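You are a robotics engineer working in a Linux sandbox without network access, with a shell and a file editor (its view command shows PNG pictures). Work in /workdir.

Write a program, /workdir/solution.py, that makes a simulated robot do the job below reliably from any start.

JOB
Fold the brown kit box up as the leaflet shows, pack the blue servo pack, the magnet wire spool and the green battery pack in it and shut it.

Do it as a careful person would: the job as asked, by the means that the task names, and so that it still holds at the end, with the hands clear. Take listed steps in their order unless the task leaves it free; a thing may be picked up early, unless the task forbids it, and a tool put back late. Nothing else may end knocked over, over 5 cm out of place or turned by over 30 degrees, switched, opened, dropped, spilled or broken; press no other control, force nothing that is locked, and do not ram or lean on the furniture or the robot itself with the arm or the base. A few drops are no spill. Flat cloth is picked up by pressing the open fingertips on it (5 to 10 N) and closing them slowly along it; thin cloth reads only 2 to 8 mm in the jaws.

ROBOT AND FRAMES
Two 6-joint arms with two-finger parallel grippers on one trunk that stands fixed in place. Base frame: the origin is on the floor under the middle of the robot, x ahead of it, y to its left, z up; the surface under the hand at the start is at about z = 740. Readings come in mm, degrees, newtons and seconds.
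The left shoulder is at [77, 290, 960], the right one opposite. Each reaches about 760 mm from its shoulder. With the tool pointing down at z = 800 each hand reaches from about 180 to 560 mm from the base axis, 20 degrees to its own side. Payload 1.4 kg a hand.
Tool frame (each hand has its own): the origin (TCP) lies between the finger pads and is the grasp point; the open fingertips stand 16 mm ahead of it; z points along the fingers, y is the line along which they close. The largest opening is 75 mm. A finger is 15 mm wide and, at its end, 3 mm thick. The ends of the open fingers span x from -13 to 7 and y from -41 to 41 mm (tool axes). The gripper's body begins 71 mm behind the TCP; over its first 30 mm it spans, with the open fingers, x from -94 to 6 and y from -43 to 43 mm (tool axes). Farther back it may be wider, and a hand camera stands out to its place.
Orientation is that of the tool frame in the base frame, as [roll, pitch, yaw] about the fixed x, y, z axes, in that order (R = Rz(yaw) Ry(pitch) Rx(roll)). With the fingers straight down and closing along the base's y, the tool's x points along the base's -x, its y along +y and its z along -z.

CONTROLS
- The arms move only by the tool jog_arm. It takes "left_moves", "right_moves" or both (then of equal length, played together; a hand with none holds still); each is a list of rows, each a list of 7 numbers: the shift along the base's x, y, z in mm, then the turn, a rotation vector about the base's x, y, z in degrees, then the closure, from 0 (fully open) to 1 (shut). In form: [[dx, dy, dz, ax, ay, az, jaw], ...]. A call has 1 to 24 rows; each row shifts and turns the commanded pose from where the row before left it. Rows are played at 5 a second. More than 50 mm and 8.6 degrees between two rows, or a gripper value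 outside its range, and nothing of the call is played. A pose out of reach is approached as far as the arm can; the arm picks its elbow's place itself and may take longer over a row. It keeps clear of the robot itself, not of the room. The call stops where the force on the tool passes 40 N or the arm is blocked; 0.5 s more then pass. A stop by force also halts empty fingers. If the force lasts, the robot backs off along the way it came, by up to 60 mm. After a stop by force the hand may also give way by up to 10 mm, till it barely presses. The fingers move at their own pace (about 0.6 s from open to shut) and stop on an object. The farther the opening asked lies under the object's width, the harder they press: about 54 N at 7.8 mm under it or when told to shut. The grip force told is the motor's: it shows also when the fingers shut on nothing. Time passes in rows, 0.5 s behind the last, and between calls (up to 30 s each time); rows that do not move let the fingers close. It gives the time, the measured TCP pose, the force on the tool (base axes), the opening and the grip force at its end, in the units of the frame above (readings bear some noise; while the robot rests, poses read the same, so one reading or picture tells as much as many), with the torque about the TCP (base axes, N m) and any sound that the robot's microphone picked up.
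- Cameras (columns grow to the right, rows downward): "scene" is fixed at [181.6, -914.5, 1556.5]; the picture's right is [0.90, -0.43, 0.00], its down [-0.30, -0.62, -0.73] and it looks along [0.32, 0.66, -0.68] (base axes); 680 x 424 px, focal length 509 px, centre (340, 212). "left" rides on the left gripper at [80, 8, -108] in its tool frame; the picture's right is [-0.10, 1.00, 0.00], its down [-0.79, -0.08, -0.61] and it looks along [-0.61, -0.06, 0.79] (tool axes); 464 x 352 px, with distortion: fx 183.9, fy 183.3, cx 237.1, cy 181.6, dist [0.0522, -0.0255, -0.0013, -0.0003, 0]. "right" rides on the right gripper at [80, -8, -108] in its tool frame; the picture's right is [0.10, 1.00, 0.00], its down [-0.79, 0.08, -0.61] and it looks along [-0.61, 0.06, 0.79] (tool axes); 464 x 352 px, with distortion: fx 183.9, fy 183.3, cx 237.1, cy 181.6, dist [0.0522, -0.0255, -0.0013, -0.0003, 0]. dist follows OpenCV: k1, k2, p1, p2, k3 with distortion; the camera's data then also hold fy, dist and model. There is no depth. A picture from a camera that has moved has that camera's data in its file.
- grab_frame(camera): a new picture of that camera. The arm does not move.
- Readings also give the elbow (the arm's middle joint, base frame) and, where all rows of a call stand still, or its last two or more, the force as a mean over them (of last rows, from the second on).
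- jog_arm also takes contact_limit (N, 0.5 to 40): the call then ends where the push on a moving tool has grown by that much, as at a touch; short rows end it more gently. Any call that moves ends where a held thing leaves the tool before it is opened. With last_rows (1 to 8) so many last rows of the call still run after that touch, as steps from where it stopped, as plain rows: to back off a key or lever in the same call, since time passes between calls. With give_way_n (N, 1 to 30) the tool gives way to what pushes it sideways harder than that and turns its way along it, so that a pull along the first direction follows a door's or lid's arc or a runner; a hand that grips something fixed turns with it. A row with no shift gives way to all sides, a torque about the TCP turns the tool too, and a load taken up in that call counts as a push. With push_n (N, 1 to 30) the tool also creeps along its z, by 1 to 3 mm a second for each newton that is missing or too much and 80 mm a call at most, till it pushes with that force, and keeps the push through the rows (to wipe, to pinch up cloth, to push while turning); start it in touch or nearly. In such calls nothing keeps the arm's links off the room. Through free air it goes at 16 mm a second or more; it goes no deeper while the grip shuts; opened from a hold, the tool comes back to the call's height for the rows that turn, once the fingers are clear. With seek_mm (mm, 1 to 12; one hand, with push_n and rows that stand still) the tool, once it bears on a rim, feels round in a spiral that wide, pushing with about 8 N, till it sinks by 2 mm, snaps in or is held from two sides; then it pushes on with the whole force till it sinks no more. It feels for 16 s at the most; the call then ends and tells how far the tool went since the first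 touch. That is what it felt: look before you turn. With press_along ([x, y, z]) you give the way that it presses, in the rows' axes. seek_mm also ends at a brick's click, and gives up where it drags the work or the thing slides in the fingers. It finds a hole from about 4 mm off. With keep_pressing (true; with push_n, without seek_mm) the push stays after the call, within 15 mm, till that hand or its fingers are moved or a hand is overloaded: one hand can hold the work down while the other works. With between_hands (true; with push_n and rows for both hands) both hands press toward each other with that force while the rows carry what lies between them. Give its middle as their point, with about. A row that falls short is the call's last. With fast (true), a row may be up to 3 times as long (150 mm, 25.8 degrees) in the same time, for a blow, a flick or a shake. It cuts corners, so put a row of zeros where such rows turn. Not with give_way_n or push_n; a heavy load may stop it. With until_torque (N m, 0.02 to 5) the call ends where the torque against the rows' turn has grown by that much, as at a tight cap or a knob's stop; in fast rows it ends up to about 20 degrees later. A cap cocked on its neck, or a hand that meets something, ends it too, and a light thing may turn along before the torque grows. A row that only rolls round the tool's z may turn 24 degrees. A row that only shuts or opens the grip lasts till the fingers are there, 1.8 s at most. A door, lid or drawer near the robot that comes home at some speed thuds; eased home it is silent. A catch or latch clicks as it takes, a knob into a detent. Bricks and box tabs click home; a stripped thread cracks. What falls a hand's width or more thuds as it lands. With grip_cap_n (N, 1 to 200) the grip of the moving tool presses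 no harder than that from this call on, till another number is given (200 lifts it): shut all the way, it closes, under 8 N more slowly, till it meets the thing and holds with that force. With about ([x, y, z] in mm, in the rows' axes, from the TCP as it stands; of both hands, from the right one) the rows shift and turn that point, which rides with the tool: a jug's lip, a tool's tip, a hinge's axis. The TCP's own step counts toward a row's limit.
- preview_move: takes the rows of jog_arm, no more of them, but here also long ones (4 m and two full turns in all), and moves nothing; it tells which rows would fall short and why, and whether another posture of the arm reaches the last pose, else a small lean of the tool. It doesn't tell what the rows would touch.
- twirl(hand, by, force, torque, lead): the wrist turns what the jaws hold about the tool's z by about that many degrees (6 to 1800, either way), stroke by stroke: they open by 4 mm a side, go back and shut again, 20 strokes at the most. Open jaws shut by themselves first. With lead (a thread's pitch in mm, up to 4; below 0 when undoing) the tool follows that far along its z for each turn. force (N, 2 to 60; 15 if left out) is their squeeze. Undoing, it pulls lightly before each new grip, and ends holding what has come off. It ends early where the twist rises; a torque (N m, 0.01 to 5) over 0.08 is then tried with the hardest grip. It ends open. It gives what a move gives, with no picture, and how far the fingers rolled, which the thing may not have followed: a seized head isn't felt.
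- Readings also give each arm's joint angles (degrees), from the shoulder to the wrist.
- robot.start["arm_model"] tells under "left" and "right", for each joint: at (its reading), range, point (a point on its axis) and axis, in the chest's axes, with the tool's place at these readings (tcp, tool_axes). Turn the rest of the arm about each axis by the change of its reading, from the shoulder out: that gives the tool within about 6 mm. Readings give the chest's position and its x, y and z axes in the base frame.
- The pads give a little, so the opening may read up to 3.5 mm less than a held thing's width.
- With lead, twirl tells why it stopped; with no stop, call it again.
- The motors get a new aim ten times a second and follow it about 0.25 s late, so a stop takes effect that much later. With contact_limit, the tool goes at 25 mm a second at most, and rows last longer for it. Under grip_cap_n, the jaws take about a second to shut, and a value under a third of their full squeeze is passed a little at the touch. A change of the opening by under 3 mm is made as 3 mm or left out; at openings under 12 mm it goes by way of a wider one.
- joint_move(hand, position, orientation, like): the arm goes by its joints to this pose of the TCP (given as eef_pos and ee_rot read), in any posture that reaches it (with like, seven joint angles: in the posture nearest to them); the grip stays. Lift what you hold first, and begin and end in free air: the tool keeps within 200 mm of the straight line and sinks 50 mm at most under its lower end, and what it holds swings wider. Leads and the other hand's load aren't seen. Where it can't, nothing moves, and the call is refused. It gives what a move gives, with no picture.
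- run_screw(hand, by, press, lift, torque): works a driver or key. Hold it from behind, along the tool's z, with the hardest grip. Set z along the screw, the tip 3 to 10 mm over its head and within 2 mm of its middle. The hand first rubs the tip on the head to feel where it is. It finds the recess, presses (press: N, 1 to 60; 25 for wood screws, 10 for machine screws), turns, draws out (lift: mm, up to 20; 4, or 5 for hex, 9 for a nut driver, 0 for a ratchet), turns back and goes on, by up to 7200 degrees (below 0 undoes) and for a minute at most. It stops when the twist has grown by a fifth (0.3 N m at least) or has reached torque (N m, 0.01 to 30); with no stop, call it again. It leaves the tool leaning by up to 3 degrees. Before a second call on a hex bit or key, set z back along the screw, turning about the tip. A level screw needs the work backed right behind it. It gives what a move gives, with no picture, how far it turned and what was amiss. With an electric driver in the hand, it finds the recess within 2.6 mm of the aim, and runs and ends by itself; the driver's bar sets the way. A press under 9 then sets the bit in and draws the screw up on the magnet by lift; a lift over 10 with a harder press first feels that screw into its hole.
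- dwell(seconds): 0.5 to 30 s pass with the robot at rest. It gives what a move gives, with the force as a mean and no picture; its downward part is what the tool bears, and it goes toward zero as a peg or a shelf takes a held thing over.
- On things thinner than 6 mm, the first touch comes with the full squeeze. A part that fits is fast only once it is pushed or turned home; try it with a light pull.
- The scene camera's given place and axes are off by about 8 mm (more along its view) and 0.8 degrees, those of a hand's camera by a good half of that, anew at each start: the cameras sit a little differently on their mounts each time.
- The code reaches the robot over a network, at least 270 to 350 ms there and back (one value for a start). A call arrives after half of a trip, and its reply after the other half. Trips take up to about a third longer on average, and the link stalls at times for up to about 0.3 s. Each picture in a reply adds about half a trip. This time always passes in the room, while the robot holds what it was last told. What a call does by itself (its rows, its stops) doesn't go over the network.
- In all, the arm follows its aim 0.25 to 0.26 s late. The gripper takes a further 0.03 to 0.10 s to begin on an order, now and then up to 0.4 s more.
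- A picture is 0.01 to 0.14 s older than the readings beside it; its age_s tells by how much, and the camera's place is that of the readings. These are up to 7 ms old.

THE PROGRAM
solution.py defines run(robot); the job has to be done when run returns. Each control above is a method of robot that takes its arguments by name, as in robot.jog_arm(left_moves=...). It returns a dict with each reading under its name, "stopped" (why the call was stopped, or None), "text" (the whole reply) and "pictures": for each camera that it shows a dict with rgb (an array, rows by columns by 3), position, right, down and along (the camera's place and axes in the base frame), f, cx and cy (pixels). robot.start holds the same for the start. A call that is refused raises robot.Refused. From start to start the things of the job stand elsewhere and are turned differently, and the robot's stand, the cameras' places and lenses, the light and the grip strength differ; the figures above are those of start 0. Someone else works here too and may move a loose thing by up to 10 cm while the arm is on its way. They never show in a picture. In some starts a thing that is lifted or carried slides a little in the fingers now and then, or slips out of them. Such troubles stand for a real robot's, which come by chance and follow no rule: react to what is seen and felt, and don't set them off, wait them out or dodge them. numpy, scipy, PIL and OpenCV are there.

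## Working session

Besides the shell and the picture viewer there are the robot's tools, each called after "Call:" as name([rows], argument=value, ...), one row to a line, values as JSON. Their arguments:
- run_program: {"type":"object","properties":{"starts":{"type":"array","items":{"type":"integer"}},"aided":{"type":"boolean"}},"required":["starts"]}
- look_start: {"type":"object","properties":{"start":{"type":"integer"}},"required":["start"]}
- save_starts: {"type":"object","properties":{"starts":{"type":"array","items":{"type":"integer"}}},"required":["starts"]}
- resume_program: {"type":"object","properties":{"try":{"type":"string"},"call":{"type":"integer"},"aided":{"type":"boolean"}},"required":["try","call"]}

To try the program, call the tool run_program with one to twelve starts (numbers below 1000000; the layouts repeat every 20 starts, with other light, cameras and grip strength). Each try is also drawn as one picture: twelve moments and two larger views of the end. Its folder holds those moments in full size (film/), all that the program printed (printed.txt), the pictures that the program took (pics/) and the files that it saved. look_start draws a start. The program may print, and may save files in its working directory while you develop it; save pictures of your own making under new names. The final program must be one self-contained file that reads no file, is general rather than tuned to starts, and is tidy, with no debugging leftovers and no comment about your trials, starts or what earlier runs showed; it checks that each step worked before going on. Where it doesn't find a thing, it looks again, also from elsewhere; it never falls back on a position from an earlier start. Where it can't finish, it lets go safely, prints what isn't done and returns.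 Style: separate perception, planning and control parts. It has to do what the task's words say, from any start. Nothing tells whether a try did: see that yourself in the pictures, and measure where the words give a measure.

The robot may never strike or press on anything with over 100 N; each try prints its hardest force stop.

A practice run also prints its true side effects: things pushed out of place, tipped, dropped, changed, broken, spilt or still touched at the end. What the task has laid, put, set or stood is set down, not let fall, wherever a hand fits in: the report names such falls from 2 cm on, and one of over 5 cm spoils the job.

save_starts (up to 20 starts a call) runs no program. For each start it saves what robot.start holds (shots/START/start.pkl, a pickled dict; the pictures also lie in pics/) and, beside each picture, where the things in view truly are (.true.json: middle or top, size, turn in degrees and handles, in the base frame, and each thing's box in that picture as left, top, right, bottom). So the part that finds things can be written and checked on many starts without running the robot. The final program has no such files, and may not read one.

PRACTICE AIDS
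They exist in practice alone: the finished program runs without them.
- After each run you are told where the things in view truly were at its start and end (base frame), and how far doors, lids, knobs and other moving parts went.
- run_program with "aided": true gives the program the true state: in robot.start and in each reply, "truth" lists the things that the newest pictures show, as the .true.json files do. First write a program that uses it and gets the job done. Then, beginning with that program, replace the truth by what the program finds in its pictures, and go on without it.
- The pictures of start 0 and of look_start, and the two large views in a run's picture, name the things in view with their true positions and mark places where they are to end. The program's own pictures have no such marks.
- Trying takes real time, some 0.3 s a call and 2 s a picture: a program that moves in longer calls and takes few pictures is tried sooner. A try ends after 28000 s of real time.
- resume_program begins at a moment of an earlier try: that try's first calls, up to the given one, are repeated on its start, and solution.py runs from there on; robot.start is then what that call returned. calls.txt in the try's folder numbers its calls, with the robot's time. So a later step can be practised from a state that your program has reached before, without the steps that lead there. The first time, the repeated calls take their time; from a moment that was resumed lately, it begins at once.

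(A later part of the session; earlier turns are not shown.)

```bash
cd /workdir; ls; wc -l src/*; cat solution.py; grep -n "class Shutting" -A 130 src/e2_steps.py
```

```text
dev
o
old
pics
runs
shots
solution.py
src
start0
t.py
view
   123 src/a_geom.py
   107 src/b_kin.py
   151 src/c_box.py
   107 src/d1_sight.py
   186 src/d2_fit.py
    67 src/d3_calib.py
    95 src/d4_table.py
   147 src/d5_watch.py
   211 src/e1_room.py
   502 src/e2_steps.py
   230 src/f1_ctrl.py
   278 src/f2_hands.py
   445 src/g_job.py
  2649 total
exec(open('/workdir/dev/hook.py').read())
lim('shut_lid',1); lim('raise_lid',2); lim('pick_up',8)
def resumed(job):
    a=job.rig['right']; a.lag_up,a.lag_down,a.unsure=JOINT_FRICTION.copy(),-JOINT_FRICTION,True
    job.watch.angles[panel_numbers('near wing','far wing')]=97; job.watch.disturb('flap',6)
    steps_from(job,5)
def run(robot):
    (wrapped(resumed,find_snap('071_start*/snap_4.pkl')) if robot.start.get('time_s',0)>5 else wrapped(steps_from))(robot)
def _shut(self, arm, stroke, values):
    rig=self.rig; f0=arm.frame; T0=SPY.frame()
    def now(n): return SPY.T.get(n,{}).get('now',0)
    def B(a,d,t,g,f=1.5,fy=0.5):
        p=stroke.bearing(values,a,d,t,g); p.force=fy*Y-f*Z; return p
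    def go(tag,*a,rows=3,**k):
        arm.go(B(*a,**k),rows=rows).wait(1); rig.play()
        P(tag,a,'e',(arm.tip-arm.goal).round(0)[1:],'w%.0f G%.0f'%(arm.width,rig.reading['right_finger_force']),'flap %.0f lid %.0f bw %.0f'%(now('flap'),now('lid'),now('back wall')),'box',F(T0.relative(SPY.frame())) if T0 else '')
    def reref():
        if T0: arm.frame=f0.carrying(T0.relative(SPY.frame()))
    self.push_lid(arm, stroke, values)
    self.follow(arm,[stroke.bearing(values,*p) for p in stroke.course[:5]])
    V={'A':[(50,24,75),(50,25,69),(50,27,63),(50,29,58),(50,31,53),(50,32,49)],
       'B':[(48,27,75),(48,27,68),(48,27,62),(48,27,57),(48,27,52),(48,27,48)],
       'C':[(45,30,75),(45,33,69),(45,36,63),(45,39,58),(45,41,54),(45,43,50)],
       'D':[(40,38,75),(41,41,68),(42,45,62),(42,49,57),(42,53,53),(42,55,50)]}
    for k,v in V.items():
        reref(); go(k+'0',153,v[0][0]-4,14,75,rows=5,fy=1.2)
        for p in v: go(k,153,*p)
        SPY.grab_frame(camera='right')
        go(k+'x',153,v[-1][0],v[-1][1]-8,75,rows=4)
    v=V['C']; reref(); go('Z0',153,v[0][0]-4,14,75,rows=5,fy=1.2)
    for p in v[:-1]: go('Z',153,*p)
    for a,t in ((157,40),(161,39),(164,38)): go('Z',a,45,t,53)
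    SPY.grab_frame(camera='right')
    for g,t in ((53,36),(49,34),(45,32)): go('S',166,45,t,g,f=8,fy=0)
    SPY.grab_frame(camera='right')
    for a,t,g in ((168,22,48),(172,10,52),(176,-4,58),(180,-6,58)): go('P',a,45,t,g,f=5,fy=0)
    go('P',180,45,-6,58,f=10,fy=1)
    arm.move(force=ZERO).shift(12 * Z).shift(50 * Z); rig.play(); P('off',now('flap'),now('lid'),now('back wall'))
    rig.robot.dwell(seconds=3);  P('off',now('flap'),now('lid'),now('back wall')); SPY.grab_frame(camera='right')
    arm.go(stroke.pose(values, 100, 10)); rig.play(settle=True)
Hands.shut_lid=_shut
359:class Shutting(Pushing):
360-    """The fore fingertip pushes the lid over by its flap, which also presses the box on the table, until the rear one
361-    bears on the lid.  The flap is drawn in and stood on the front wall, and from there squeezed into the box."""
362-    end = 124.0
363-    # the lid's angle, and the rear fingertip's way from the flap's crease
364-    course = (130, 41), (136, 39), (142, 37), (148, 37), (153, 40), (156, 48), (158, 56), (161, 56), (164, 56)
365-
366-    def pose(self, values, angle, clear=0.0):
367-        slope = angle + self.flap + 10 * ramp(angle, max(self.start, 55), max(self.start + 15, 90))
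368-        tip = self.corner(angle) + 27 * self.radial(slope) - (CARD / 2 + clear) * self.normal(slope)
369-        force = np.interp(angle, (35, 100), (0.5, 1.8)) * self.normal(angle) - 3 * ramp(angle, 58, 85) * self.radial(angle)
370-        return self.hand(values, tip, 1, np.interp(angle, (100, self.end), (-40, -22)), 56, force * (clear == 0) * (self.lid < 25))
371-
372-    def bearing(self, values, angle, overlap, tilt=31, gap=56, force=1.5):
373-        """The rear fingertip on the lid, with the hand tilted against the lid's normal."""
374-        tip = self.corner(angle) - overlap * self.radial(angle) - CARD / 2 * self.normal(angle)
375-        forward = np.interp(angle, (124, 140, 153, 158), (0, 1.2, 1.2, -1.5))
376-        return self.hand(values, tip, -1, angle + tilt - 180, gap, forward * Y - (force + 2 * ramp(-angle, -145, -124)) * Z)
377-
378-    def squeezing(self, values, gap):
379-        return self.bearing(values, 166, 56, 30, gap, 11)
380-
381-    def pressing(self, values, angle, force):
382-        return self.bearing(values, angle, 50, -6, 58, force)
383-
384-    def overlook(self, values):
385-        return self.hand(values, vec(0, 56, 125), 1, 5, 50)
386-
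387-    def poses(self, *values):
388-        return [*super().poses(*values), self.pose(values, 95), self.bearing(values, *self.course[3]), self.squeezing(values, 56),
389-                self.overlook(values), self.pressing(values, 180, 10)]
390-
391-
392-@dataclass(frozen=True)
393-class Hold(Step):
394-    """The shut fingers press the card down, within spread of a spot; the kind tells the spot's y."""
395-    kinds: tuple = field()
396-    spread: tuple
397-    force: float
398-
399-    @property
400-    def ranges(self):
401-        return [(-s, 0, s, 3) for s in self.spread] + [(-170, 0, 170, 1), (-28, 0, 28, 4), (-28, 0, 28, 4)]
402-
403-    def poses(self, spot, x, y, yaw, lean_x, lean_y):
404-        pose = Pose(scaled(X, x) + scaled(Y, spot + y) + CARD * Z, tool_axes(yaw, scaled(X, lean_x) + scaled(Y, lean_y)),
405-                    FINGERTIP, 0, -self.force * Z)
406-        return [pose.raised(HOVER), pose]
407-
408-
409-class LidHold(Hold):
410-    """It keeps clear of where the flap gets to when the back wall is pushed square."""
411-
412-    def obstacles(self, frame):
413-        return [Slab(patch(frame.to_base(vec(*[(x, y, 0) for x in (-78, 78) for y in (-75, 0)]))), 212, 170)]
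414-
415-
416-@dataclass(frozen=True)
417-class Tow(Step):
418-    """A standing flap is pinched, and the box slid from one frame to another.  The kind tells the flap's crease,
419-    its angle, and which way the hand faces."""
420-    kinds: tuple = field()
421-    start: Frame
422-    goal: Frame
423-    ranges = (-25, 0, 25, 3), (-25, 0, 25, 5)
424-
425-    def grip(self, kind, slide, lean, shut=True):
426-        c, angle, facing = kind
427-        height = max(c.length * sin(angle) - 18, 12)
428-        face, edge = height * cos(angle) / sin(angle), c.length * cos(angle)
429-        place = c.spot + (face + edge) / 2 * c.out + scaled(c.along, slide) + height * Z
430-        return Pose(place, tool_axes(heading(c.along) + facing) @ turn(Y, lean), FINGERTIP, 0 if shut else abs(edge - face) + 32)
431-
432-    def poses(self, *values):
433-        astride = self.grip(*values, False)
434-        arrived = astride.moved(self.goal, self.start)
435-        return [astride.raised(HOVER), astride, arrived, arrived.raised(HOVER)]
436-
437-
438-@dataclass(frozen=True)
439-class Carry(Step):
440-    """A part is taken from one frame and set down near another, with a margin round it; the kind tells how the jaws
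441-    are turned to it at either.  The hand leans about the line of closing, and at first a little across it."""
442-    part: Part
443-    source: Frame
444-    target: Frame
445-    leeway: tuple
446-    margin: float
447-    kinds: tuple = field()
448-
449-    @property
450-    def ranges(self):
451-        along, across, turning = self.leeway
452-        spin = (-180, 0, 180, 0) if self.part.round else (-6, 0, 6, 3)
453-        return (-25, 0, 52, 8), (-7, 0, 7, 8), spin, (-along, 0, along, 6), (-across, 0, across, 6), (-turning, 0, turning, 4)
454-
455-    def grip(self, place, yaw, lean, cross, gap):
456-        ahead = apply(turn(Z, yaw), -X)
457-        axes = turn(ahead, cross) @ tool_axes(yaw) @ turn(Y, -lean)
458-        tips = place - scaled(ahead, 8 * np.tan(np.radians(lean - 25))) + scaled(Z, 4 + gap / 2 * np.abs(sin(cross)))
459-        return Pose(tips, axes, FINGERTIP, gap)
460-
461-    def taking(self, kind, lean, cross, spin, *_):
462-        """In the source's frame."""
463-        return self.grip(ZERO, kind[0] + spin, lean, cross, min(self.part.span(kind[0]) + 24, FULL_GAP))
464-
465-    def setting(self, kind, lean, _cross, _spin, x, y, yaw):
466-        """In the target's frame."""
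467-        place = scaled(X, x) + scaled(Y, y)
468-        pose = self.grip(place, kind[1] + yaw, lean, 0 * lean, self.part.span(kind[0]) + 1)
469-        foot, out = self.part.outline()
470-        pose.load = place[..., None, :] + apply(turn(Z, yaw + kind[1] - kind[0])[..., None, :, :], foot + self.margin * out) + 10 * Z
471-        return pose
472-
473-    def arrival(self, kind, *values):
474-        """The part's frame in the target's when it has been set down."""
475-        *_, x, y, yaw = values
476-        return Frame(vec(x, y, 0), float(yaw) + kind[1] - kind[0])
477-
478-    def poses(self, *values):
479-        taking, setting = self.taking(*values).moved(self.source, self.target), self.setting(*values)
480-        return [taking.raised(HOVER), taking, setting.raised(HOVER + 8), setting]
481-
482-
483-def plan_carry(site, part, source, berth):
484-    """The carry that takes a part to its berth, and its stance.  A part that is too far off or ill turned for that
485-    is first brought nearer."""
486-    def rated(carry, hands=None):
487-        return carry, choose(Site(site.chains, carry.target, site.slabs), carry, hands)
488-
489-    across = ((0, 0), (0, 180)) if part.round else ((0, 0), (0, 180), (180, 0), (180, 180))
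```

```bash
cd /workdir; cat src/f2_hands.py
```

```text
# =====================================================================================================
# Control: strokes on the card and on the parts.  Each begins and ends with the hand in the air above them.
# =====================================================================================================

PRESS, INWARD = 17.0, 4.5
NO_CAP = 200


class Hands:
    def __init__(self, rig):
        self.rig = rig

    def press_down(self, arm, pose):
        arm.go(pose.raised(22)).move(pose.place, step=10).move(force=pose.push)
        self.rig.play()

    def withdraw(self, arm):
        arm.move(force=ZERO, torque=ZERO).shift(max(HOVER - arm.goal[2], 10) * Z)
        self.rig.play()

    def let_go(self, arm):
        """Open the jaws a little, wherever they are, and draw them up out of the work; a stretched arm is drawn in
        and a leaning hand set more upright."""
        arm.take_up(None if arm.unsure else arm.command)
        inward = arm.frame.axes.T @ (SHOULDER[arm.hand] - arm.position)
        inward *= np.clip(15 - arm.chain.solve(arm.position, arm.axes)[1], 0, 30) / norm(inward)
        arm.jaws(arm.width + 16).wait(3).shift(inward / 3 - 20 * arm.attitude[:, 2], step=10)
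        upright = turn(np.cross(Z, arm.attitude[:, 2]), 35) @ arm.attitude
        arm.shift(inward + np.clip(HOVER + 15 - arm.goal[2], 20, 80) * Z, axes=upright, step=15)
        self.rig.play(grip_cap_n=NO_CAP)

    def plant(self, arm, pinch, values):
        """Set the inner fingertip down, and again with an allowance if it comes to stand too far off its spot; by a
        low flap, the outer one is set on the table.  Gives how far inside the crease it is aimed and stands."""
        c, (start, lean, gap), aim = pinch.crease, pinch.first, pinch.inside
        wide = min(gap + CARD * sin(start) + 10, FULL_GAP)
        for attempt in range(3):
            landing = c.pose(*values, aim, lean - 2 * pinch.low, wide)
            arm.go(landing.raised(max(arm.goal[2], 12))).go(landing.raised(12)).go(landing, step=6).wait(1)
            arm.move(force=-PRESS * Z, torque=6 * pinch.low * wide * c.along, rows=3)
            self.rig.play(grip_cap_n=16)
            inside = (c.spot - arm.tip) @ c.out
            if abs(inside - pinch.inside) < 4.5 or attempt == 2:
                return aim, float(np.clip(inside, pinch.inside - 6, pinch.inside + 6))
            aim += np.clip(0.8 * (pinch.inside - inside), -12, 12)
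            arm.move(force=ZERO, torque=ZERO, rows=2)

    def pinch_up(self, arm, pinch, values):
        def at(lean, gap, force=None):
            return c.pose(*values, aim, lean + slope * (1 - lean / 60), gap, force)

        rig, c = self.rig, pinch.crease
        aim, inside = self.plant(arm, pinch, values)
        pinch, push = Pinch(c, pinch.first[0], inside), -PRESS * Z - INWARD * c.out
        _, lean, gap = pinch.first
        slope = np.degrees(np.arcsin(arm.attitude[2, 1])) * np.sign(arm.attitude[:, 1] @ c.out) - lean
        arm.move(axes=at(lean, gap).axes, force=push, torque=5.5 * pinch.low * gap * c.along, rows=1)
        arm.jaws(gap - 6).move(point=at(lean, gap).point, rows=4)
        rig.play()
        arm.move(torque=-330 * c.along, rows=1)
        for _, lean, gap in pinch.lifting:
            arm.go(at(lean, gap, push), gap=max(gap - 12, 0), rows=1)
        arm.wait(1)
        rig.play(grip_cap_n=c.light_grip)
        if pinch.bending:
            for _, lean, gap in pinch.bending:
                arm.go(at(lean, gap, -(PRESS + 4) * Z - 6.5 * c.out), gap=min(gap - 2, arm.gap), rows=1)
            arm.wait(8)
            rig.play(grip_cap_n=c.firm_grip)
        gap = min(inside + max(c.length * cos(pinch.rest), 0) + 14, FULL_GAP)
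        arm.go(at(lean * 0.8, max(arm.width + 7, gap - 15), -9 * Z), torque=ZERO, rows=3)
        arm.go(at(6, gap).raised(8), rows=5).go(at(0, gap).raised(HOVER))
        rig.play(settle=True, grip_cap_n=NO_CAP)

    def tow(self, arm, tow, values):
        rig, frame = self.rig, arm.frame
        goal = Frame(tow.goal.origin + (frame.origin - tow.start.origin) * Z, tow.goal.yaw)
        astride = tow.grip(*values, False)
        arm.go(astride.raised(HOVER)).go(astride, step=14).go(tow.grip(*values), rows=3).wait(3)
        rig.play(grip_cap_n=22)
        for share in np.linspace(0, 1, int(frame.apart(goal) / 10) + 3)[1:]:
            arm.frame = frame.toward(goal, share)
            arm.go(tow.grip(*values), rows=1)
        arm.wait(3).go(astride, rows=3).wait(1).go(astride.raised(HOVER))
        rig.play(settle=True, grip_cap_n=22)
        return goal

    def fold_ear(self, arm, ear, values, wall, start):
        """Take an ear between the fingers, turn it far past square, and bring it back.  Tells whether it stayed
        between them."""
        def at(angle, wall=86.0, gap=0.0):
            return ear.pose(*values, angle, wall, gap)

        rig, astride, angle = self.rig, ear.astride(*values, start, wall), max(float(values[1]), start)
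        arm.go(astride.raised(60)).go(astride, step=14)
        arm.go(at((start + angle) / 2, 86, astride.gap / 3), rows=2).go(at(angle), rows=2).wait(3)
        rig.play(grip_cap_n=25)
        if arm.width > CARD / 3:
            for angle in np.linspace(angle, EAR_OVERFOLD, int((EAR_OVERFOLD - angle) / 7.5) + 2)[1:]:
                arm.go(at(angle), rows=1)
            arm.wait(4)
            for angle in np.linspace(EAR_OVERFOLD, 90, 10)[1:]:
                arm.go(at(angle), rows=1)
            rig.play()
        held = arm.width > CARD / 3
        arm.go(at(angle, 85, 26), rows=2).wait(1).go(at(angle, 87, 26).raised(HOVER))
        rig.play(settle=True, grip_cap_n=NO_CAP)
        return held

    def follow(self, arm, poses, most_miss=np.inf, **options):
        """Pass through poses against springy card, adding to their force what it takes to keep up with them.  Tells
        whether the hand got through."""
        extra = ZERO
        for pose in poses:
            for _ in range(3):
                arm.go(pose, force=pose.push + extra, rows=2)
                self.rig.play(**options)
                miss = (pose.place - arm.tip) * vec(0, 1, 1)
                extra = np.clip(extra + 0.09 * miss, (0, -4, -8), (0, 3.5, 3.5))
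                if norm(miss) < 8:
                    break
            if norm(miss) > most_miss:
                return False
        return True

    def peel_front(self, arm, stroke, values):
        """Bend the flat front wall up by the inner wall's edge, far enough for that to stay off the table.  The
        fingertip slides up to the edge as its push on the table is eased."""
        landing, touching = stroke.ready(values), stroke.pose(values, 0)
        arm.go(landing.raised(14)).go(landing, step=6).move(force=-4 * Z, rows=2)
        arm.go(touching, force=touching.push - 10 * Z, rows=4).go(touching, force=touching.push - 2 * Z, rows=8)
        self.rig.play(grip_cap_n=NO_CAP)
        for pose in stroke.path(values):
            arm.go(pose, rows=1)
        arm.wait(2).go(stroke.pose(values, 32, 20), step=12).go(stroke.pose(values, 24, 30).raised(HOVER))
        self.rig.play(settle=True)

    def raise_front(self, arm, stroke, values):
        beside = stroke.ready(values)
        arm.go(beside.raised(beside.place[2] + 20)).go(beside, step=8)
        self.follow(arm, stroke.path(values), grip_cap_n=20)
        for wall in (76, 64, 52, 40):
            arm.go(stroke.pose(values, wall, (90 - wall) / 3), rows=1)
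        arm.shift(35 * Z)
        self.rig.play(settle=True, grip_cap_n=NO_CAP)

    def hook_front(self, arm, stroke, values):
        """Tells whether the inner wall was between the fingers."""
        rig, last = self.rig, stroke.astride(values)
        arm.go(stroke.ready(values)).go(last, step=10).move(gap=0, rows=3).wait(3)
        rig.play(grip_cap_n=26)
        held = arm.width > CARD / 3
        if held:
            for pose in stroke.path(values):
                arm.go(pose, torque=-20 * pose.push[2] * X, rows=1)
            arm.wait(4)
            rig.play()
            last = stroke.pose(values, 22, 88, 42)
            arm.go(last, gap=0, torque=ZERO, rows=10)
        arm.go(last, rows=3).wait(1).go(last.backed(45), step=15)
        rig.play(settle=True, grip_cap_n=26)
        return held

    def tuck_front(self, arm, stroke, values):
        """Tells whether the tabs may have gone into their slots."""
        rig = self.rig
        arm.go(stroke.ready(values), step=12)
        self.follow(arm, stroke.path(values), grip_cap_n=30)
        arm.jaws(0).wait(3)
        rig.play()
        squeezed = 2 * CARD < arm.width < 5 * CARD
        if squeezed:
            self.press_home(arm, stroke, values)
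        arm.jaws(40).move(force=ZERO, rows=2)
        for pose in stroke.parting(values):
            arm.go(pose, step=15)
        rig.play(settle=True, grip_cap_n=NO_CAP)
        return squeezed

    def press_home(self, arm, stroke, values):
        """Bear down on the ridge with the hand's heel.  The tabs click home as the jaws ease their hold."""
        rig = self.rig
        arm.go(stroke.pressing(values, 0), rows=8)
        for force in (32, 34, 34):
            clicks = rig.clicks
            arm.go(stroke.pressing(values, force), rows=9).wait(3)
            rig.play(grip_cap_n=8)
            arm.jaws(14).wait(3)
            rig.play()
            if rig.clicks > clicks:
                return
            arm.go(stroke.pressing(values, 8), rows=4).wait(2)

    def lift_lid(self, arm, stroke, values):
        """Lift the lid by its flap, far enough for it to stay off the table."""
        rig, astride = self.rig, stroke.astride(values)
        arm.go(astride, step=14).go(stroke.pose(values, stroke.start, 0), force=ZERO, rows=5).wait(3)
        rig.play(grip_cap_n=22)
        arm.go(stroke.pose(values, stroke.start, stroke.lean), rows=6).wait(3)
        rig.play()
        for angle in np.arange(stroke.end, stroke.start, -4)[::-1]:
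            arm.go(stroke.pose(values, angle, stroke.lean), rows=1)
        arm.wait(2)
        for angle in np.arange(stroke.end, 21, -6):
            arm.go(stroke.pose(values, angle, np.clip(angle - 30, 0, stroke.lean)), force=ZERO, rows=1)
        rig.play()
        arm.jaws(60).wait(3).shift(50 * Z)
        rig.play(settle=True, grip_cap_n=NO_CAP)

    def push_lid(self, arm, stroke, values):
        arm.go(stroke.ready(values), step=15)
        for pose in stroke.path(values):
            arm.go(pose, step=14)
        self.rig.play(grip_cap_n=NO_CAP)

    def raise_lid(self, arm, stroke, values):
        """Push the back wall square, and let it come back slowly."""
        self.push_lid(arm, stroke, values)
        for angle in np.arange(stroke.end, 46, -7):
            arm.go(stroke.pose(values, angle), force=ZERO)
        clear = stroke.pose(values, 46, 20)
        arm.go(clear).go(clear.backed(70))
        self.rig.play(settle=True)

    def tuck_flap(self, arm, stroke, values, course):
        """Press the lid down with its flap inside.  Tells whether it went down."""
        rig, pressed = self.rig, stroke.pressing(values, 180, 5)
        if self.follow(arm, [stroke.bearing(values, *point) for point in course], 24):
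            for gap in (56, 50, 44):
                arm.go(stroke.squeezing(values, gap), rows=4).wait(2)
                rig.play()
            arm.go(stroke.pressing(values, 175, 4), rows=6).go(pressed, rows=3).wait(2)
            rig.play()
        return arm.tip[2] < pressed.place[2] + 13

    def shut_lid(self, arm, stroke, values):
        self.push_lid(arm, stroke, values)
        course = stroke.course
        for attempt in range(1, 4):
            if self.tuck_flap(arm, stroke, values, course):
                arm.move(force=Y - 10 * Z).wait(3)
                self.rig.play()
                break
            arm.move(force=ZERO, rows=3).go(stroke.bearing(values, 152, 40, 5, FULL_GAP), rows=5)
            self.rig.play()
            course = [(152, 38, 31, FULL_GAP), *[(angle, overlap + 5 * attempt) for angle, overlap in stroke.course if angle > 152]]
        arm.move(force=ZERO).shift(12 * Z).shift(50 * Z).go(stroke.pose(values, 100, 10))
        self.rig.play(settle=True)

    def pick_up(self, arm, part, pose, span):
        """Tells whether the part is in the jaws; the arm's frame is the part's."""
        rig, sink = self.rig, (pose.gap - span) / 2 * abs(pose.axes[2, 1])
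        arm.go(pose.raised(40)).go(pose, step=10).wait(1)
        rig.play()
        if arm.tip[2] < pose.place[2] + 11:
            arm.jaws(0).shift(-sink * Z, rows=4).wait(3)
            rig.play(grip_cap_n=45)
        if not span - 6 < arm.width < span + 4 or arm.gap:
            arm.jaws(pose.gap).wait(3).go(pose.raised(HOVER))
            rig.play(settle=True)
            return False
        arm.load = (part.outline()[0] - pose.place) @ pose.axes + pose.point
        arm.shift(20 * Z, step=10)
        rig.play()
        return True

    def set_down(self, arm, pose):
        arm.go(pose.raised(max(arm.goal[2], 18))).go(pose.raised(18), step=18).go(pose, step=6).move(force=-2.5 * Z).wait(2)
        self.rig.play()
        if arm.tip[2] > pose.place[2] + 13:
            arm.go(pose.raised(HOVER), step=18)
            self.rig.play()
            raise Stopped("the part has come down on something")
        arm.load = NOTHING
        arm.jaws(pose.gap + 8).move(force=ZERO).wait(3).go(pose.raised(HOVER + 10), gap=arm.gap, step=18)
        self.rig.play(settle=True)
```

```bash
cd /workdir; cat src/g_job.py
```

```text
# =====================================================================================================
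# The job
# =====================================================================================================

SIDES = [Crease(name + " side", 84 * way * X, way * X, 49.5, 45, 164, 84, firm_grip=26) for name, way in (("far", 1), ("near", -1))]
WINGS = [Crease(name + " wing", vec(79.5 * way, -208, 0), way * X, 41.5, 18, 176, 84) for name, way in (("far", 1), ("near", -1))]
FLAP = Crease("flap", vec(0, -262.7, 0), -Y, 40, 35, 94, 37, steep=90)
FRONT = Crease("front wall", vec(0, 71.2, 0), Y, 50, 25, 90, 85)
EARS = [Ear("far back ear", 1, -1), Ear("near back ear", -1, -1), Ear("far front ear", 1, 1), Ear("near front ear", -1, 1)]
FRONT_FOLDS = "front wall", "wall top", "inner wall"
ROLLING = Peeling(0, 0), Raising(15, 3), Hooking(46, 5), Tucking(22, 64)
LID_FOLDS = "back wall", "lid", "flap"
LIFTING, PUSHING, SHUTTING = Lifting(0, 0, 40), Pushing(12, 2, 58), Shutting(36, 4, 58)
EAR_HOLD, LID_HOLD = Hold((-180, 135), (40, 28), 16), LidHold((20,), (35, 16), 13)
FRONT_HOLD, TUCK_HOLD = Hold((-30,), (25, 12), 20), Hold((-180,), (40, 28), 16)

# How the folds may come out, as angle and doubt.
ROLLED = {"front wall": (90, 0), "wall top": (86, 0), "inner wall": (93, 0), "far side": (89.5, 0), "near side": (89.5, 0),
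          "far front ear": (90, 0), "near front ear": (90, 0)}
CURLED = {"front wall": (24, 14), "wall top": (5, 8), "inner wall": (58, 16)}
UNROLLED = {"front wall": (45, 18), "wall top": (35, 16), "inner wall": (60, 16), "far side": (85, 4), "near side": (85, 4),
            "far front ear": (88, 8), "near front ear": (88, 8)}
SHUT = {"back wall": (90, 1), "lid": (87, 5), "flap": (90, 0), "far wing": (90, 0), "near wing": (90, 0)}
SPRUNG = {"back wall": (50, 12), "lid": (45, 12), "flap": (55, 18)}

SURVEY = [((400, 190, 140), -60, (-8, 8)), ((470, 90, 125), 10, (-22, 10)), ((350, 110, 130), -115, (5, -12))]
SEARCH = [((330, 170, 225), -15, (0, 0)), ((430, 90, 225), 0, (-15, 5)), ((350, 130, 225), -100, (0, 0)), ((330, 260, 215), 45, (0, 0))]


class Job:
    def __init__(self, robot):
        self.watch = Watch(robot)
        self.rig = Rig(robot, self.watch.chains)
        self.hands = Hands(self.rig)
        self.resting, self.holding = set(), set()
        self.carried = None

    # ----- getting about -----

    def site(self, box=False, without=None):
        return Site(self.watch.chains, self.watch.frame, self.watch.slabs(box, without))

    def travel(self, arm, pose):
        self.resting.discard(arm)
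        self.rig.travel(arm, pose, self.watch.slabs(without=self.carried and self.carried[0].part))

    def rest(self, *arms):
        for arm in arms:
            if arm in self.holding:
                self.holding.remove(arm)
                self.hands.withdraw(arm)
            if arm not in self.resting:
                position, axes = REST[arm.hand]
                self.travel(arm, Pose(position - TABLE_Z * Z, axes, ZERO, FULL_GAP).moved(BASE, arm.frame))
                self.resting.add(arm)

    def take(self, hand):
        """An arm to work with; the other one makes way unless it is holding the box."""
        arm, other = self.rig[hand], self.rig[other_hand(hand)]
        if other not in self.holding:
            self.rest(other)
        arm.frame = self.watch.frame
        return arm

    # ----- looking -----

    def go_to_lookout(self, arm, place, yaw, tilt):
        """The place is given for the left hand."""
        side, arm.frame = vec(1, 1 if arm.hand == "left" else -1, 1), BASE
        self.travel(arm, Pose(place * side, tool_axes(side[1] * yaw, vec(*tilt, 0) * side), ZERO, FULL_GAP))

    def survey(self):
        watch, start = self.watch, self.rig.robot.start["pictures"]
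        for attempt in range(3):
            self.rest(*self.rig.arms.values())
            scene, pictures = [Picture(start["scene"]), watch.grab("scene")], {}
            for hand in HANDS:
                arm = self.take(hand)
                pictures[hand] = [Picture(start[hand])] * (attempt == 0) + [watch.grab(hand)]
                for place, yaw, tilt in SURVEY:
                    self.go_to_lookout(arm, place + attempt * vec(-25, -20, 25), yaw, tilt)
                    pictures[hand].append(watch.grab(hand))
            found = watch.survey(scene, pictures)
            for arm in self.rig.arms.values():
                arm.take_up(arm.command)
            if found:
                return
        raise Failed("the blank was not found")

    def glance(self, arm, panels=()):
        frame = self.watch.see_box(arm.hand)
        arm.frame = frame or arm.frame
        return frame is not None and self.watch.sure_of(panels)

    def inspect(self, arm, panels=()):
        """Look at the box and these folds from the places that promise to tell the most."""
        watch, numbers = self.watch, panel_numbers(*panels)
        spot = Shape(watch.angles).rim_points()[np.isin(RIMS.panel, numbers or [0])].mean(0)
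        arm.frame, frame = watch.frame, watch.frame

        def doubt(pose):
            seen = watch.foresee(arm.hand, *pose.tool(frame))
            way = np.abs(arm.chain.joints(*pose.tool(frame)) - arm.q).max()
            return seen.doubts[numbers].sum() + seen.doubt_at(spot) + way / 60

        poses = viewpoints(self.site(box=True), arm.hand, spot, self.rig[other_hand(arm.hand)].balls)
        found = False
        for pose in sorted(poses, key=doubt)[:4]:
            self.travel(arm, pose.moved(frame, arm.frame))
            found |= self.glance(arm)
            if found and watch.sure_of(panels):
                break
        if not found:
            self.search_box(arm)

    def search_box(self, arm):
        """Look all over the table for the box, which may be folded otherwise than was thought."""
        for panel in PANELS:
            self.watch.disturb(panel, 12 * (self.watch.angle(panel) > 2))
        for lookout in SEARCH:
            self.go_to_lookout(arm, *lookout)
            if self.glance(arm):
                return
        raise Failed("the box was lost from view")

    def look(self, arm, panels=()):
        if not self.glance(arm, panels):
            self.inspect(arm, panels)

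    def search(self, part):
        """Look all over the table for a part."""
        for hand in HANDS:
            arm = self.take(hand)
            for lookout in SEARCH:
                self.go_to_lookout(arm, *lookout)
                self.glance(arm)
                if self.watch.see_parts(hand, [part]):
                    return
        raise Failed("the %s was not found" % part.name)

    def approach(self, step, hover=None, panels=(), hands=None, avoid=(), box=False):
        """Plan a step and bring a hand above it; plan anew if the box turns out to lie elsewhere."""
        for holder in self.holding:
            hands, avoid = [other_hand(holder.hand)], holder.outlines
        for _ in range(4):
            planned = self.watch.frame
            stance = choose(self.site(box), step, hands, avoid)
            if stance.room < LEAST_ROOM:
                raise Stopped("there is no room for the hand")
            arm, pose = self.take(stance.hand), hover(stance.values) if hover else step.poses(*stance.values)[0]
            self.travel(arm, pose)
            if not self.glance(arm, panels):
                self.inspect(arm, panels)
                self.travel(arm, pose)
                self.glance(arm)
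            if planned.apart(self.watch.frame) < 25:
                return arm, stance.values
        raise Failed("the box doesn't stay in its place")

    # ----- placing and holding the box -----

    def make_room(self, steps, later=()):
        """Slide the box by one of its standing walls to where these steps can be done."""
        watch = self.watch
        walls = [c for c in (*SIDES, FRONT) if watch.angle(c.panel) > 30] or [FLAP] * int(watch.angle(FLAP.panel) > 30)
        for _ in range(4 if walls else 0):
            goal = choose_station(self.site(), Shape(watch.angles).rim_points()[RIMS.crease == 0][::3], steps, later)
            if goal is None:
                return
            self.rest(*self.holding)
            kinds = tuple((c, watch.angle(c.panel), facing) for c in walls for facing in (0, 180))
            for share in (1, 0.5, 0.25):
                tow = Tow(kinds, watch.frame, watch.frame.toward(goal, share))
                if choose(self.site(), tow).room > 0:
                    break
            arm, values = self.approach(tow)
            if tow.start.apart(watch.frame) < 25:
                watch.disturb(values[0][0].panel, 6)
                watch.drift, watch.frame = 10, self.hands.tow(arm, tow, values)
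                self.look(arm)

    def steady(self, hold, step, later=()):
        """See to it that one hand presses the box down, clear of where the other one has to work."""
        for holder in self.holding:
            free = choose(self.site(), step, [other_hand(holder.hand)], holder.outlines)
            if free.hand in step.hands and free.room > min(choose(self.site(), step).room - 4, FAIR_ROOM):
                return
        self.rest(*self.holding)
        plans = []
        for hand in step.hands:
            first, *others = [choose(self.site(), due, [hand]) for due in (step, *later) if hand in due.hands]
            others = [stance for stance in others if stance.room > FAIR_ROOM]
            balls = np.vstack([stance.balls for stance in (first, *others)])
            room = min(first.room, choose(self.site(box=True), hold, [other_hand(hand)], balls).room)
            plans.append((min(room, 16) + 4 * len(others), other_hand(hand), balls))
        _, hand, balls = max(plans, key=lambda plan: plan[0])
        arm, values = self.approach(hold, hands=[hand], avoid=balls, box=True)
        self.holding.add(arm)
        self.hands.press_down(arm, hold.poses(*values)[1])

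    # ----- folding -----

    def crease(self, c, later=()):
        watch, arm = self.watch, None
        for _ in range(12):
            if watch.angle(c.panel) >= c.enough:
                return
            self.rest(*self.holding)
            self.make_room([c], later)
            keep = arm and choose(self.site(), c, [arm.hand]).room > FAIR_ROOM
            arm, values = self.approach(c, hands=[arm.hand] if keep else None)
            start = max(watch.angle(c.panel), 0)
            pinch = Pinch(c, start)
            watch.expect({c.panel: (max(pinch.rest - 10, start), 22)})
            for ear in EARS:
                if ear.wall == c.panel:
                    watch.disturb(ear.panel, 12 if pinch.bending else 3)
            if c in WINGS:
                watch.disturb(FLAP.panel, 5)
            self.hands.pinch_up(arm, pinch, values)
            self.look(arm, [c.panel])
        if watch.angle(c.panel) < c.enough - 6:
            raise Failed("the %s is not folded" % c.panel)

    def fold_sides(self):
        """The handier side comes first, as the blank can then be slid by it.  If both are out of reach, the
        lid's flap is raised to serve for that."""
        rooms = {c.panel: choose(self.site(), c).room for c in (*SIDES, FLAP)}
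        first, second = sorted(SIDES, key=lambda c: -rooms[c.panel])
        if rooms[first.panel] < min(rooms[FLAP.panel], 6):
            self.crease(FLAP)
        self.crease(first, [second])
        self.crease(second, EARS)

    def fold_ear(self, ear, later):
        watch = self.watch
        for _ in range(3):
            if watch.angle(ear.panel) >= EAR_ENOUGH:
                return
            self.make_room([ear], later)
            self.steady(EAR_HOLD, ear, later[:1])
            start = watch.angle(ear.panel)
            arm, values = self.approach(ear, lambda values: ear.astride(*values, start).raised(HOVER), [ear.panel, ear.wall])
            start, wall = watch.angle(ear.panel), watch.angle(ear.wall)
            watch.expect({ear.panel: (start, 6), ear.wall: (wall - 4, 9)}, {ear.panel: (60, 18), ear.wall: (wall, 5)})
            if self.hands.fold_ear(arm, ear, values, wall, start):
                watch.expect({ear.panel: (85, 6), ear.wall: (wall, 4)})
            self.look(arm, [ear.panel])
        if watch.angle(ear.panel) < EAR_ENOUGH - 10:
            raise Failed("the %s is not folded" % ear.panel)

    def fold_ears(self):
        for number, ear in enumerate(EARS):
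            self.fold_ear(ear, EARS[number + 1:])

    def front_stroke(self):
        wall, top, inner = map(self.watch.angle, FRONT_FOLDS)
        return front_stroke(max(wall, 0), top + inner)

    def work_front(self, arm, stroke, values):
        watch, hands = self.watch, self.hands
        unchanged = {name: (watch.angle(name), 5) for name in FRONT_FOLDS}
        if isinstance(stroke, Peeling):
            watch.expect({**unchanged, "front wall": (12, 9)})
            hands.peel_front(arm, stroke, values)
        elif isinstance(stroke, Raising):
            watch.expect({**unchanged, "front wall": (42, 14)})
            hands.raise_front(arm, stroke, values)
        elif isinstance(stroke, Hooking):
            watch.expect(unchanged, CURLED)
            if hands.hook_front(arm, stroke, values):
                watch.expect(CURLED)
        else:
            watch.expect(UNROLLED)
            if hands.tuck_front(arm, stroke, values):
                watch.expect(UNROLLED, ROLLED)

    def roll_over(self):
        for _ in range(16):
            if sum(map(self.watch.angle, FRONT_FOLDS)) > 260:
                return
            self.make_room(ROLLING)
            planned = self.front_stroke()
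            if isinstance(planned, Hooking):
                self.rest(*self.holding)
            elif isinstance(planned, Tucking):
                self.steady(TUCK_HOLD, planned)
            else:
                self.steady(FRONT_HOLD, planned, [ROLLING[1]])
            arm, values = self.approach(planned, panels=["front wall"])
            stroke = self.front_stroke()
            if type(stroke) is type(planned):
                self.work_front(arm, stroke, values)
                self.look(arm, ["front wall"])
        raise Failed("the front wall's tabs are not in their slots")

    def fold_lid(self):
        self.crease(FLAP, WINGS)
        first, second = sorted(WINGS, key=lambda c: -choose(self.site(), c).room)
        self.crease(first, [second])
        self.crease(second, [LIFTING, PUSHING])

    def lid_stroke(self, kind=Lid):
        return kind(*map(self.watch.angle, LID_FOLDS))

    def raise_back_wall(self):
        watch = self.watch
        for _ in range(6):
            start = self.lid_stroke().start
            if start > 32:
                return self.make_room([SHUTTING])
            kind, steps = (Lifting, [LIFTING, PUSHING]) if start < 8 else (Pushing, [PUSHING])
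            self.make_room(steps, [SHUTTING])
            self.steady(LID_HOLD, steps[0], steps[1:])
            arm, values = self.approach(self.lid_stroke(kind), panels=LID_FOLDS[:2])
            stroke = self.lid_stroke(kind)
            if kind is Lifting:
                watch.expect({"back wall": (14, 8), "lid": (1, 2), "flap": (56, 8)})
                self.hands.lift_lid(arm, stroke, values)
            else:
                watch.expect({"back wall": (34, 10), "lid": (4, 3), "flap": (stroke.flap, 4)})
                self.hands.raise_lid(arm, stroke, values)
            self.look(arm, LID_FOLDS[:2])
        raise Failed("the back wall is not raised")

    # ----- packing and shutting -----

    def pack(self, part):
        watch = self.watch
        self.rest(*self.holding)
        for attempt in range(8):
            lost = watch.place_of(part) is None
            if lost:
                self.search(part)
            place = watch.packed.get(part)
            if place and (part.like(place, part.berth).apart(part.berth) < 45 or attempt > 3):
                return
            source = watch.place_of(part)
            carry, stance = plan_carry(self.site(True, part), part, source, watch.frame.carrying(part.berth))
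            if stance.room < LEAST_ROOM:
                watch.note_part(part, None)
                continue
            arm, taking = self.take(stance.hand), carry.taking(*stance.values)
            arm.frame = source
            self.travel(arm, taking.backed(45).raised(HOVER))
            seen = watch.see_parts(arm.hand, {part, *watch.places}).get(part, source if lost else None)
            if seen is None:
                watch.note_part(part, None)
            elif source.apart(part.like(seen, source)) < 30:
                arm.frame = part.like(seen, source)
                self.carried = carry, arm.frame, taking
                if self.hands.pick_up(arm, part, taking, part.span(stance.values[0][0])):
                    self.deliver(arm, carry, stance.values)
                self.carried = None
        raise Failed("the %s is not in the box" % part.name)

    def deliver(self, arm, carry, values):
        watch, setting = self.watch, carry.setting(*values)
        berth, arm.frame = watch.frame.relative(carry.target), carry.target
        self.travel(arm, setting.raised(HOVER))
        if norm(berth.origin) < 70:
            self.look(arm)
            arm.frame = arm.frame.carrying(berth)
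            if arm.frame.apart(carry.target) > 15:
                self.travel(arm, setting.raised(HOVER))
        self.hands.set_down(arm, setting)
        watch.note_part(carry.part, arm.frame.carrying(carry.arrival(*values)))
        watch.see_parts(arm.hand, [carry.part])

    def shut(self):
        """Leading the flap in takes the closest aim, so the hand goes by what it saw from above the front wall."""
        watch = self.watch
        for _ in range(3):
            self.make_room([SHUTTING])
            stroke = self.lid_stroke(Shutting)
            arm, values = self.approach(stroke, stroke.overlook)
            overlooked = arm.frame
            self.travel(arm, stroke.poses(*values)[0])
            self.look(arm, LID_FOLDS[:2])
            if overlooked.apart(arm.frame) < 25:
                arm.frame, stroke = overlooked, self.lid_stroke(Shutting)
                self.travel(arm, stroke.poses(*values)[0])
                watch.expect(SPRUNG, SHUT)
                self.hands.shut_lid(arm, stroke, values)
                self.look(arm, ["lid"])
                if self.lid_stroke().start > 172:
                    return
        raise Failed("the lid doesn't stay shut")

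    # ----- the whole -----

    def let_go(self):
        """Put back what is carried, and take the hands off the work.  Gives the arms that were at it."""
        busy = sorted(set(self.rig.arms.values()) - self.resting, key=lambda arm: (arm in self.holding, arm.hand))
        self.holding.clear()
        for arm in busy:
            if len(arm.load):
                carry, arm.frame, taking = self.carried
                if arm.width > min(carry.part.size) - 6:
                    self.travel(arm, taking.raised(HOVER))
                    self.hands.set_down(arm, taking)
                arm.load, self.carried = NOTHING, None
                self.watch.note_part(carry.part, None)
                self.watch.see_parts(arm.hand, [carry.part])
            self.hands.let_go(arm)
        return busy

    def persist(self, step, *arguments):
        """Do a step; after a stop, let go, look at the box afresh and go on from how it is."""
        for attempt in range(4):
            try:
                if attempt:
                    busy = self.let_go()
                    if busy and self.watch.clutter:
                        self.watch.drift = 20
                        self.inspect(busy[0], self.watch.loose_panels())
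                return step(*arguments)
            except Stopped as stop:
                trouble = stop
        raise Failed(trouble)

    def steps(self):
        return [("finding the things", self.survey), ("raising the sides", self.fold_sides), ("folding in the ears", self.fold_ears),
                ("rolling the front wall over", self.roll_over), ("folding the lid's flap and wings", self.fold_lid),
                ("raising the back wall", self.raise_back_wall), *[("packing the " + part.name, self.pack, part) for part in PARTS],
                ("shutting the lid", self.shut)]


def run(robot):
    job = Job(robot)
    steps = job.steps()
    try:
        while steps:
            job.persist(*steps[0][1:])
            steps.pop(0)
    except Failed as trouble:
        print("Not done: %s.  Cause: %s." % (", ".join(step[0] for step in steps), trouble))
    try:
        if steps:
            job.let_go()
        job.rest(*job.rig.arms.values())
    except Stopped as stop:
        print("The hands are not back at rest: %s." % stop)
```

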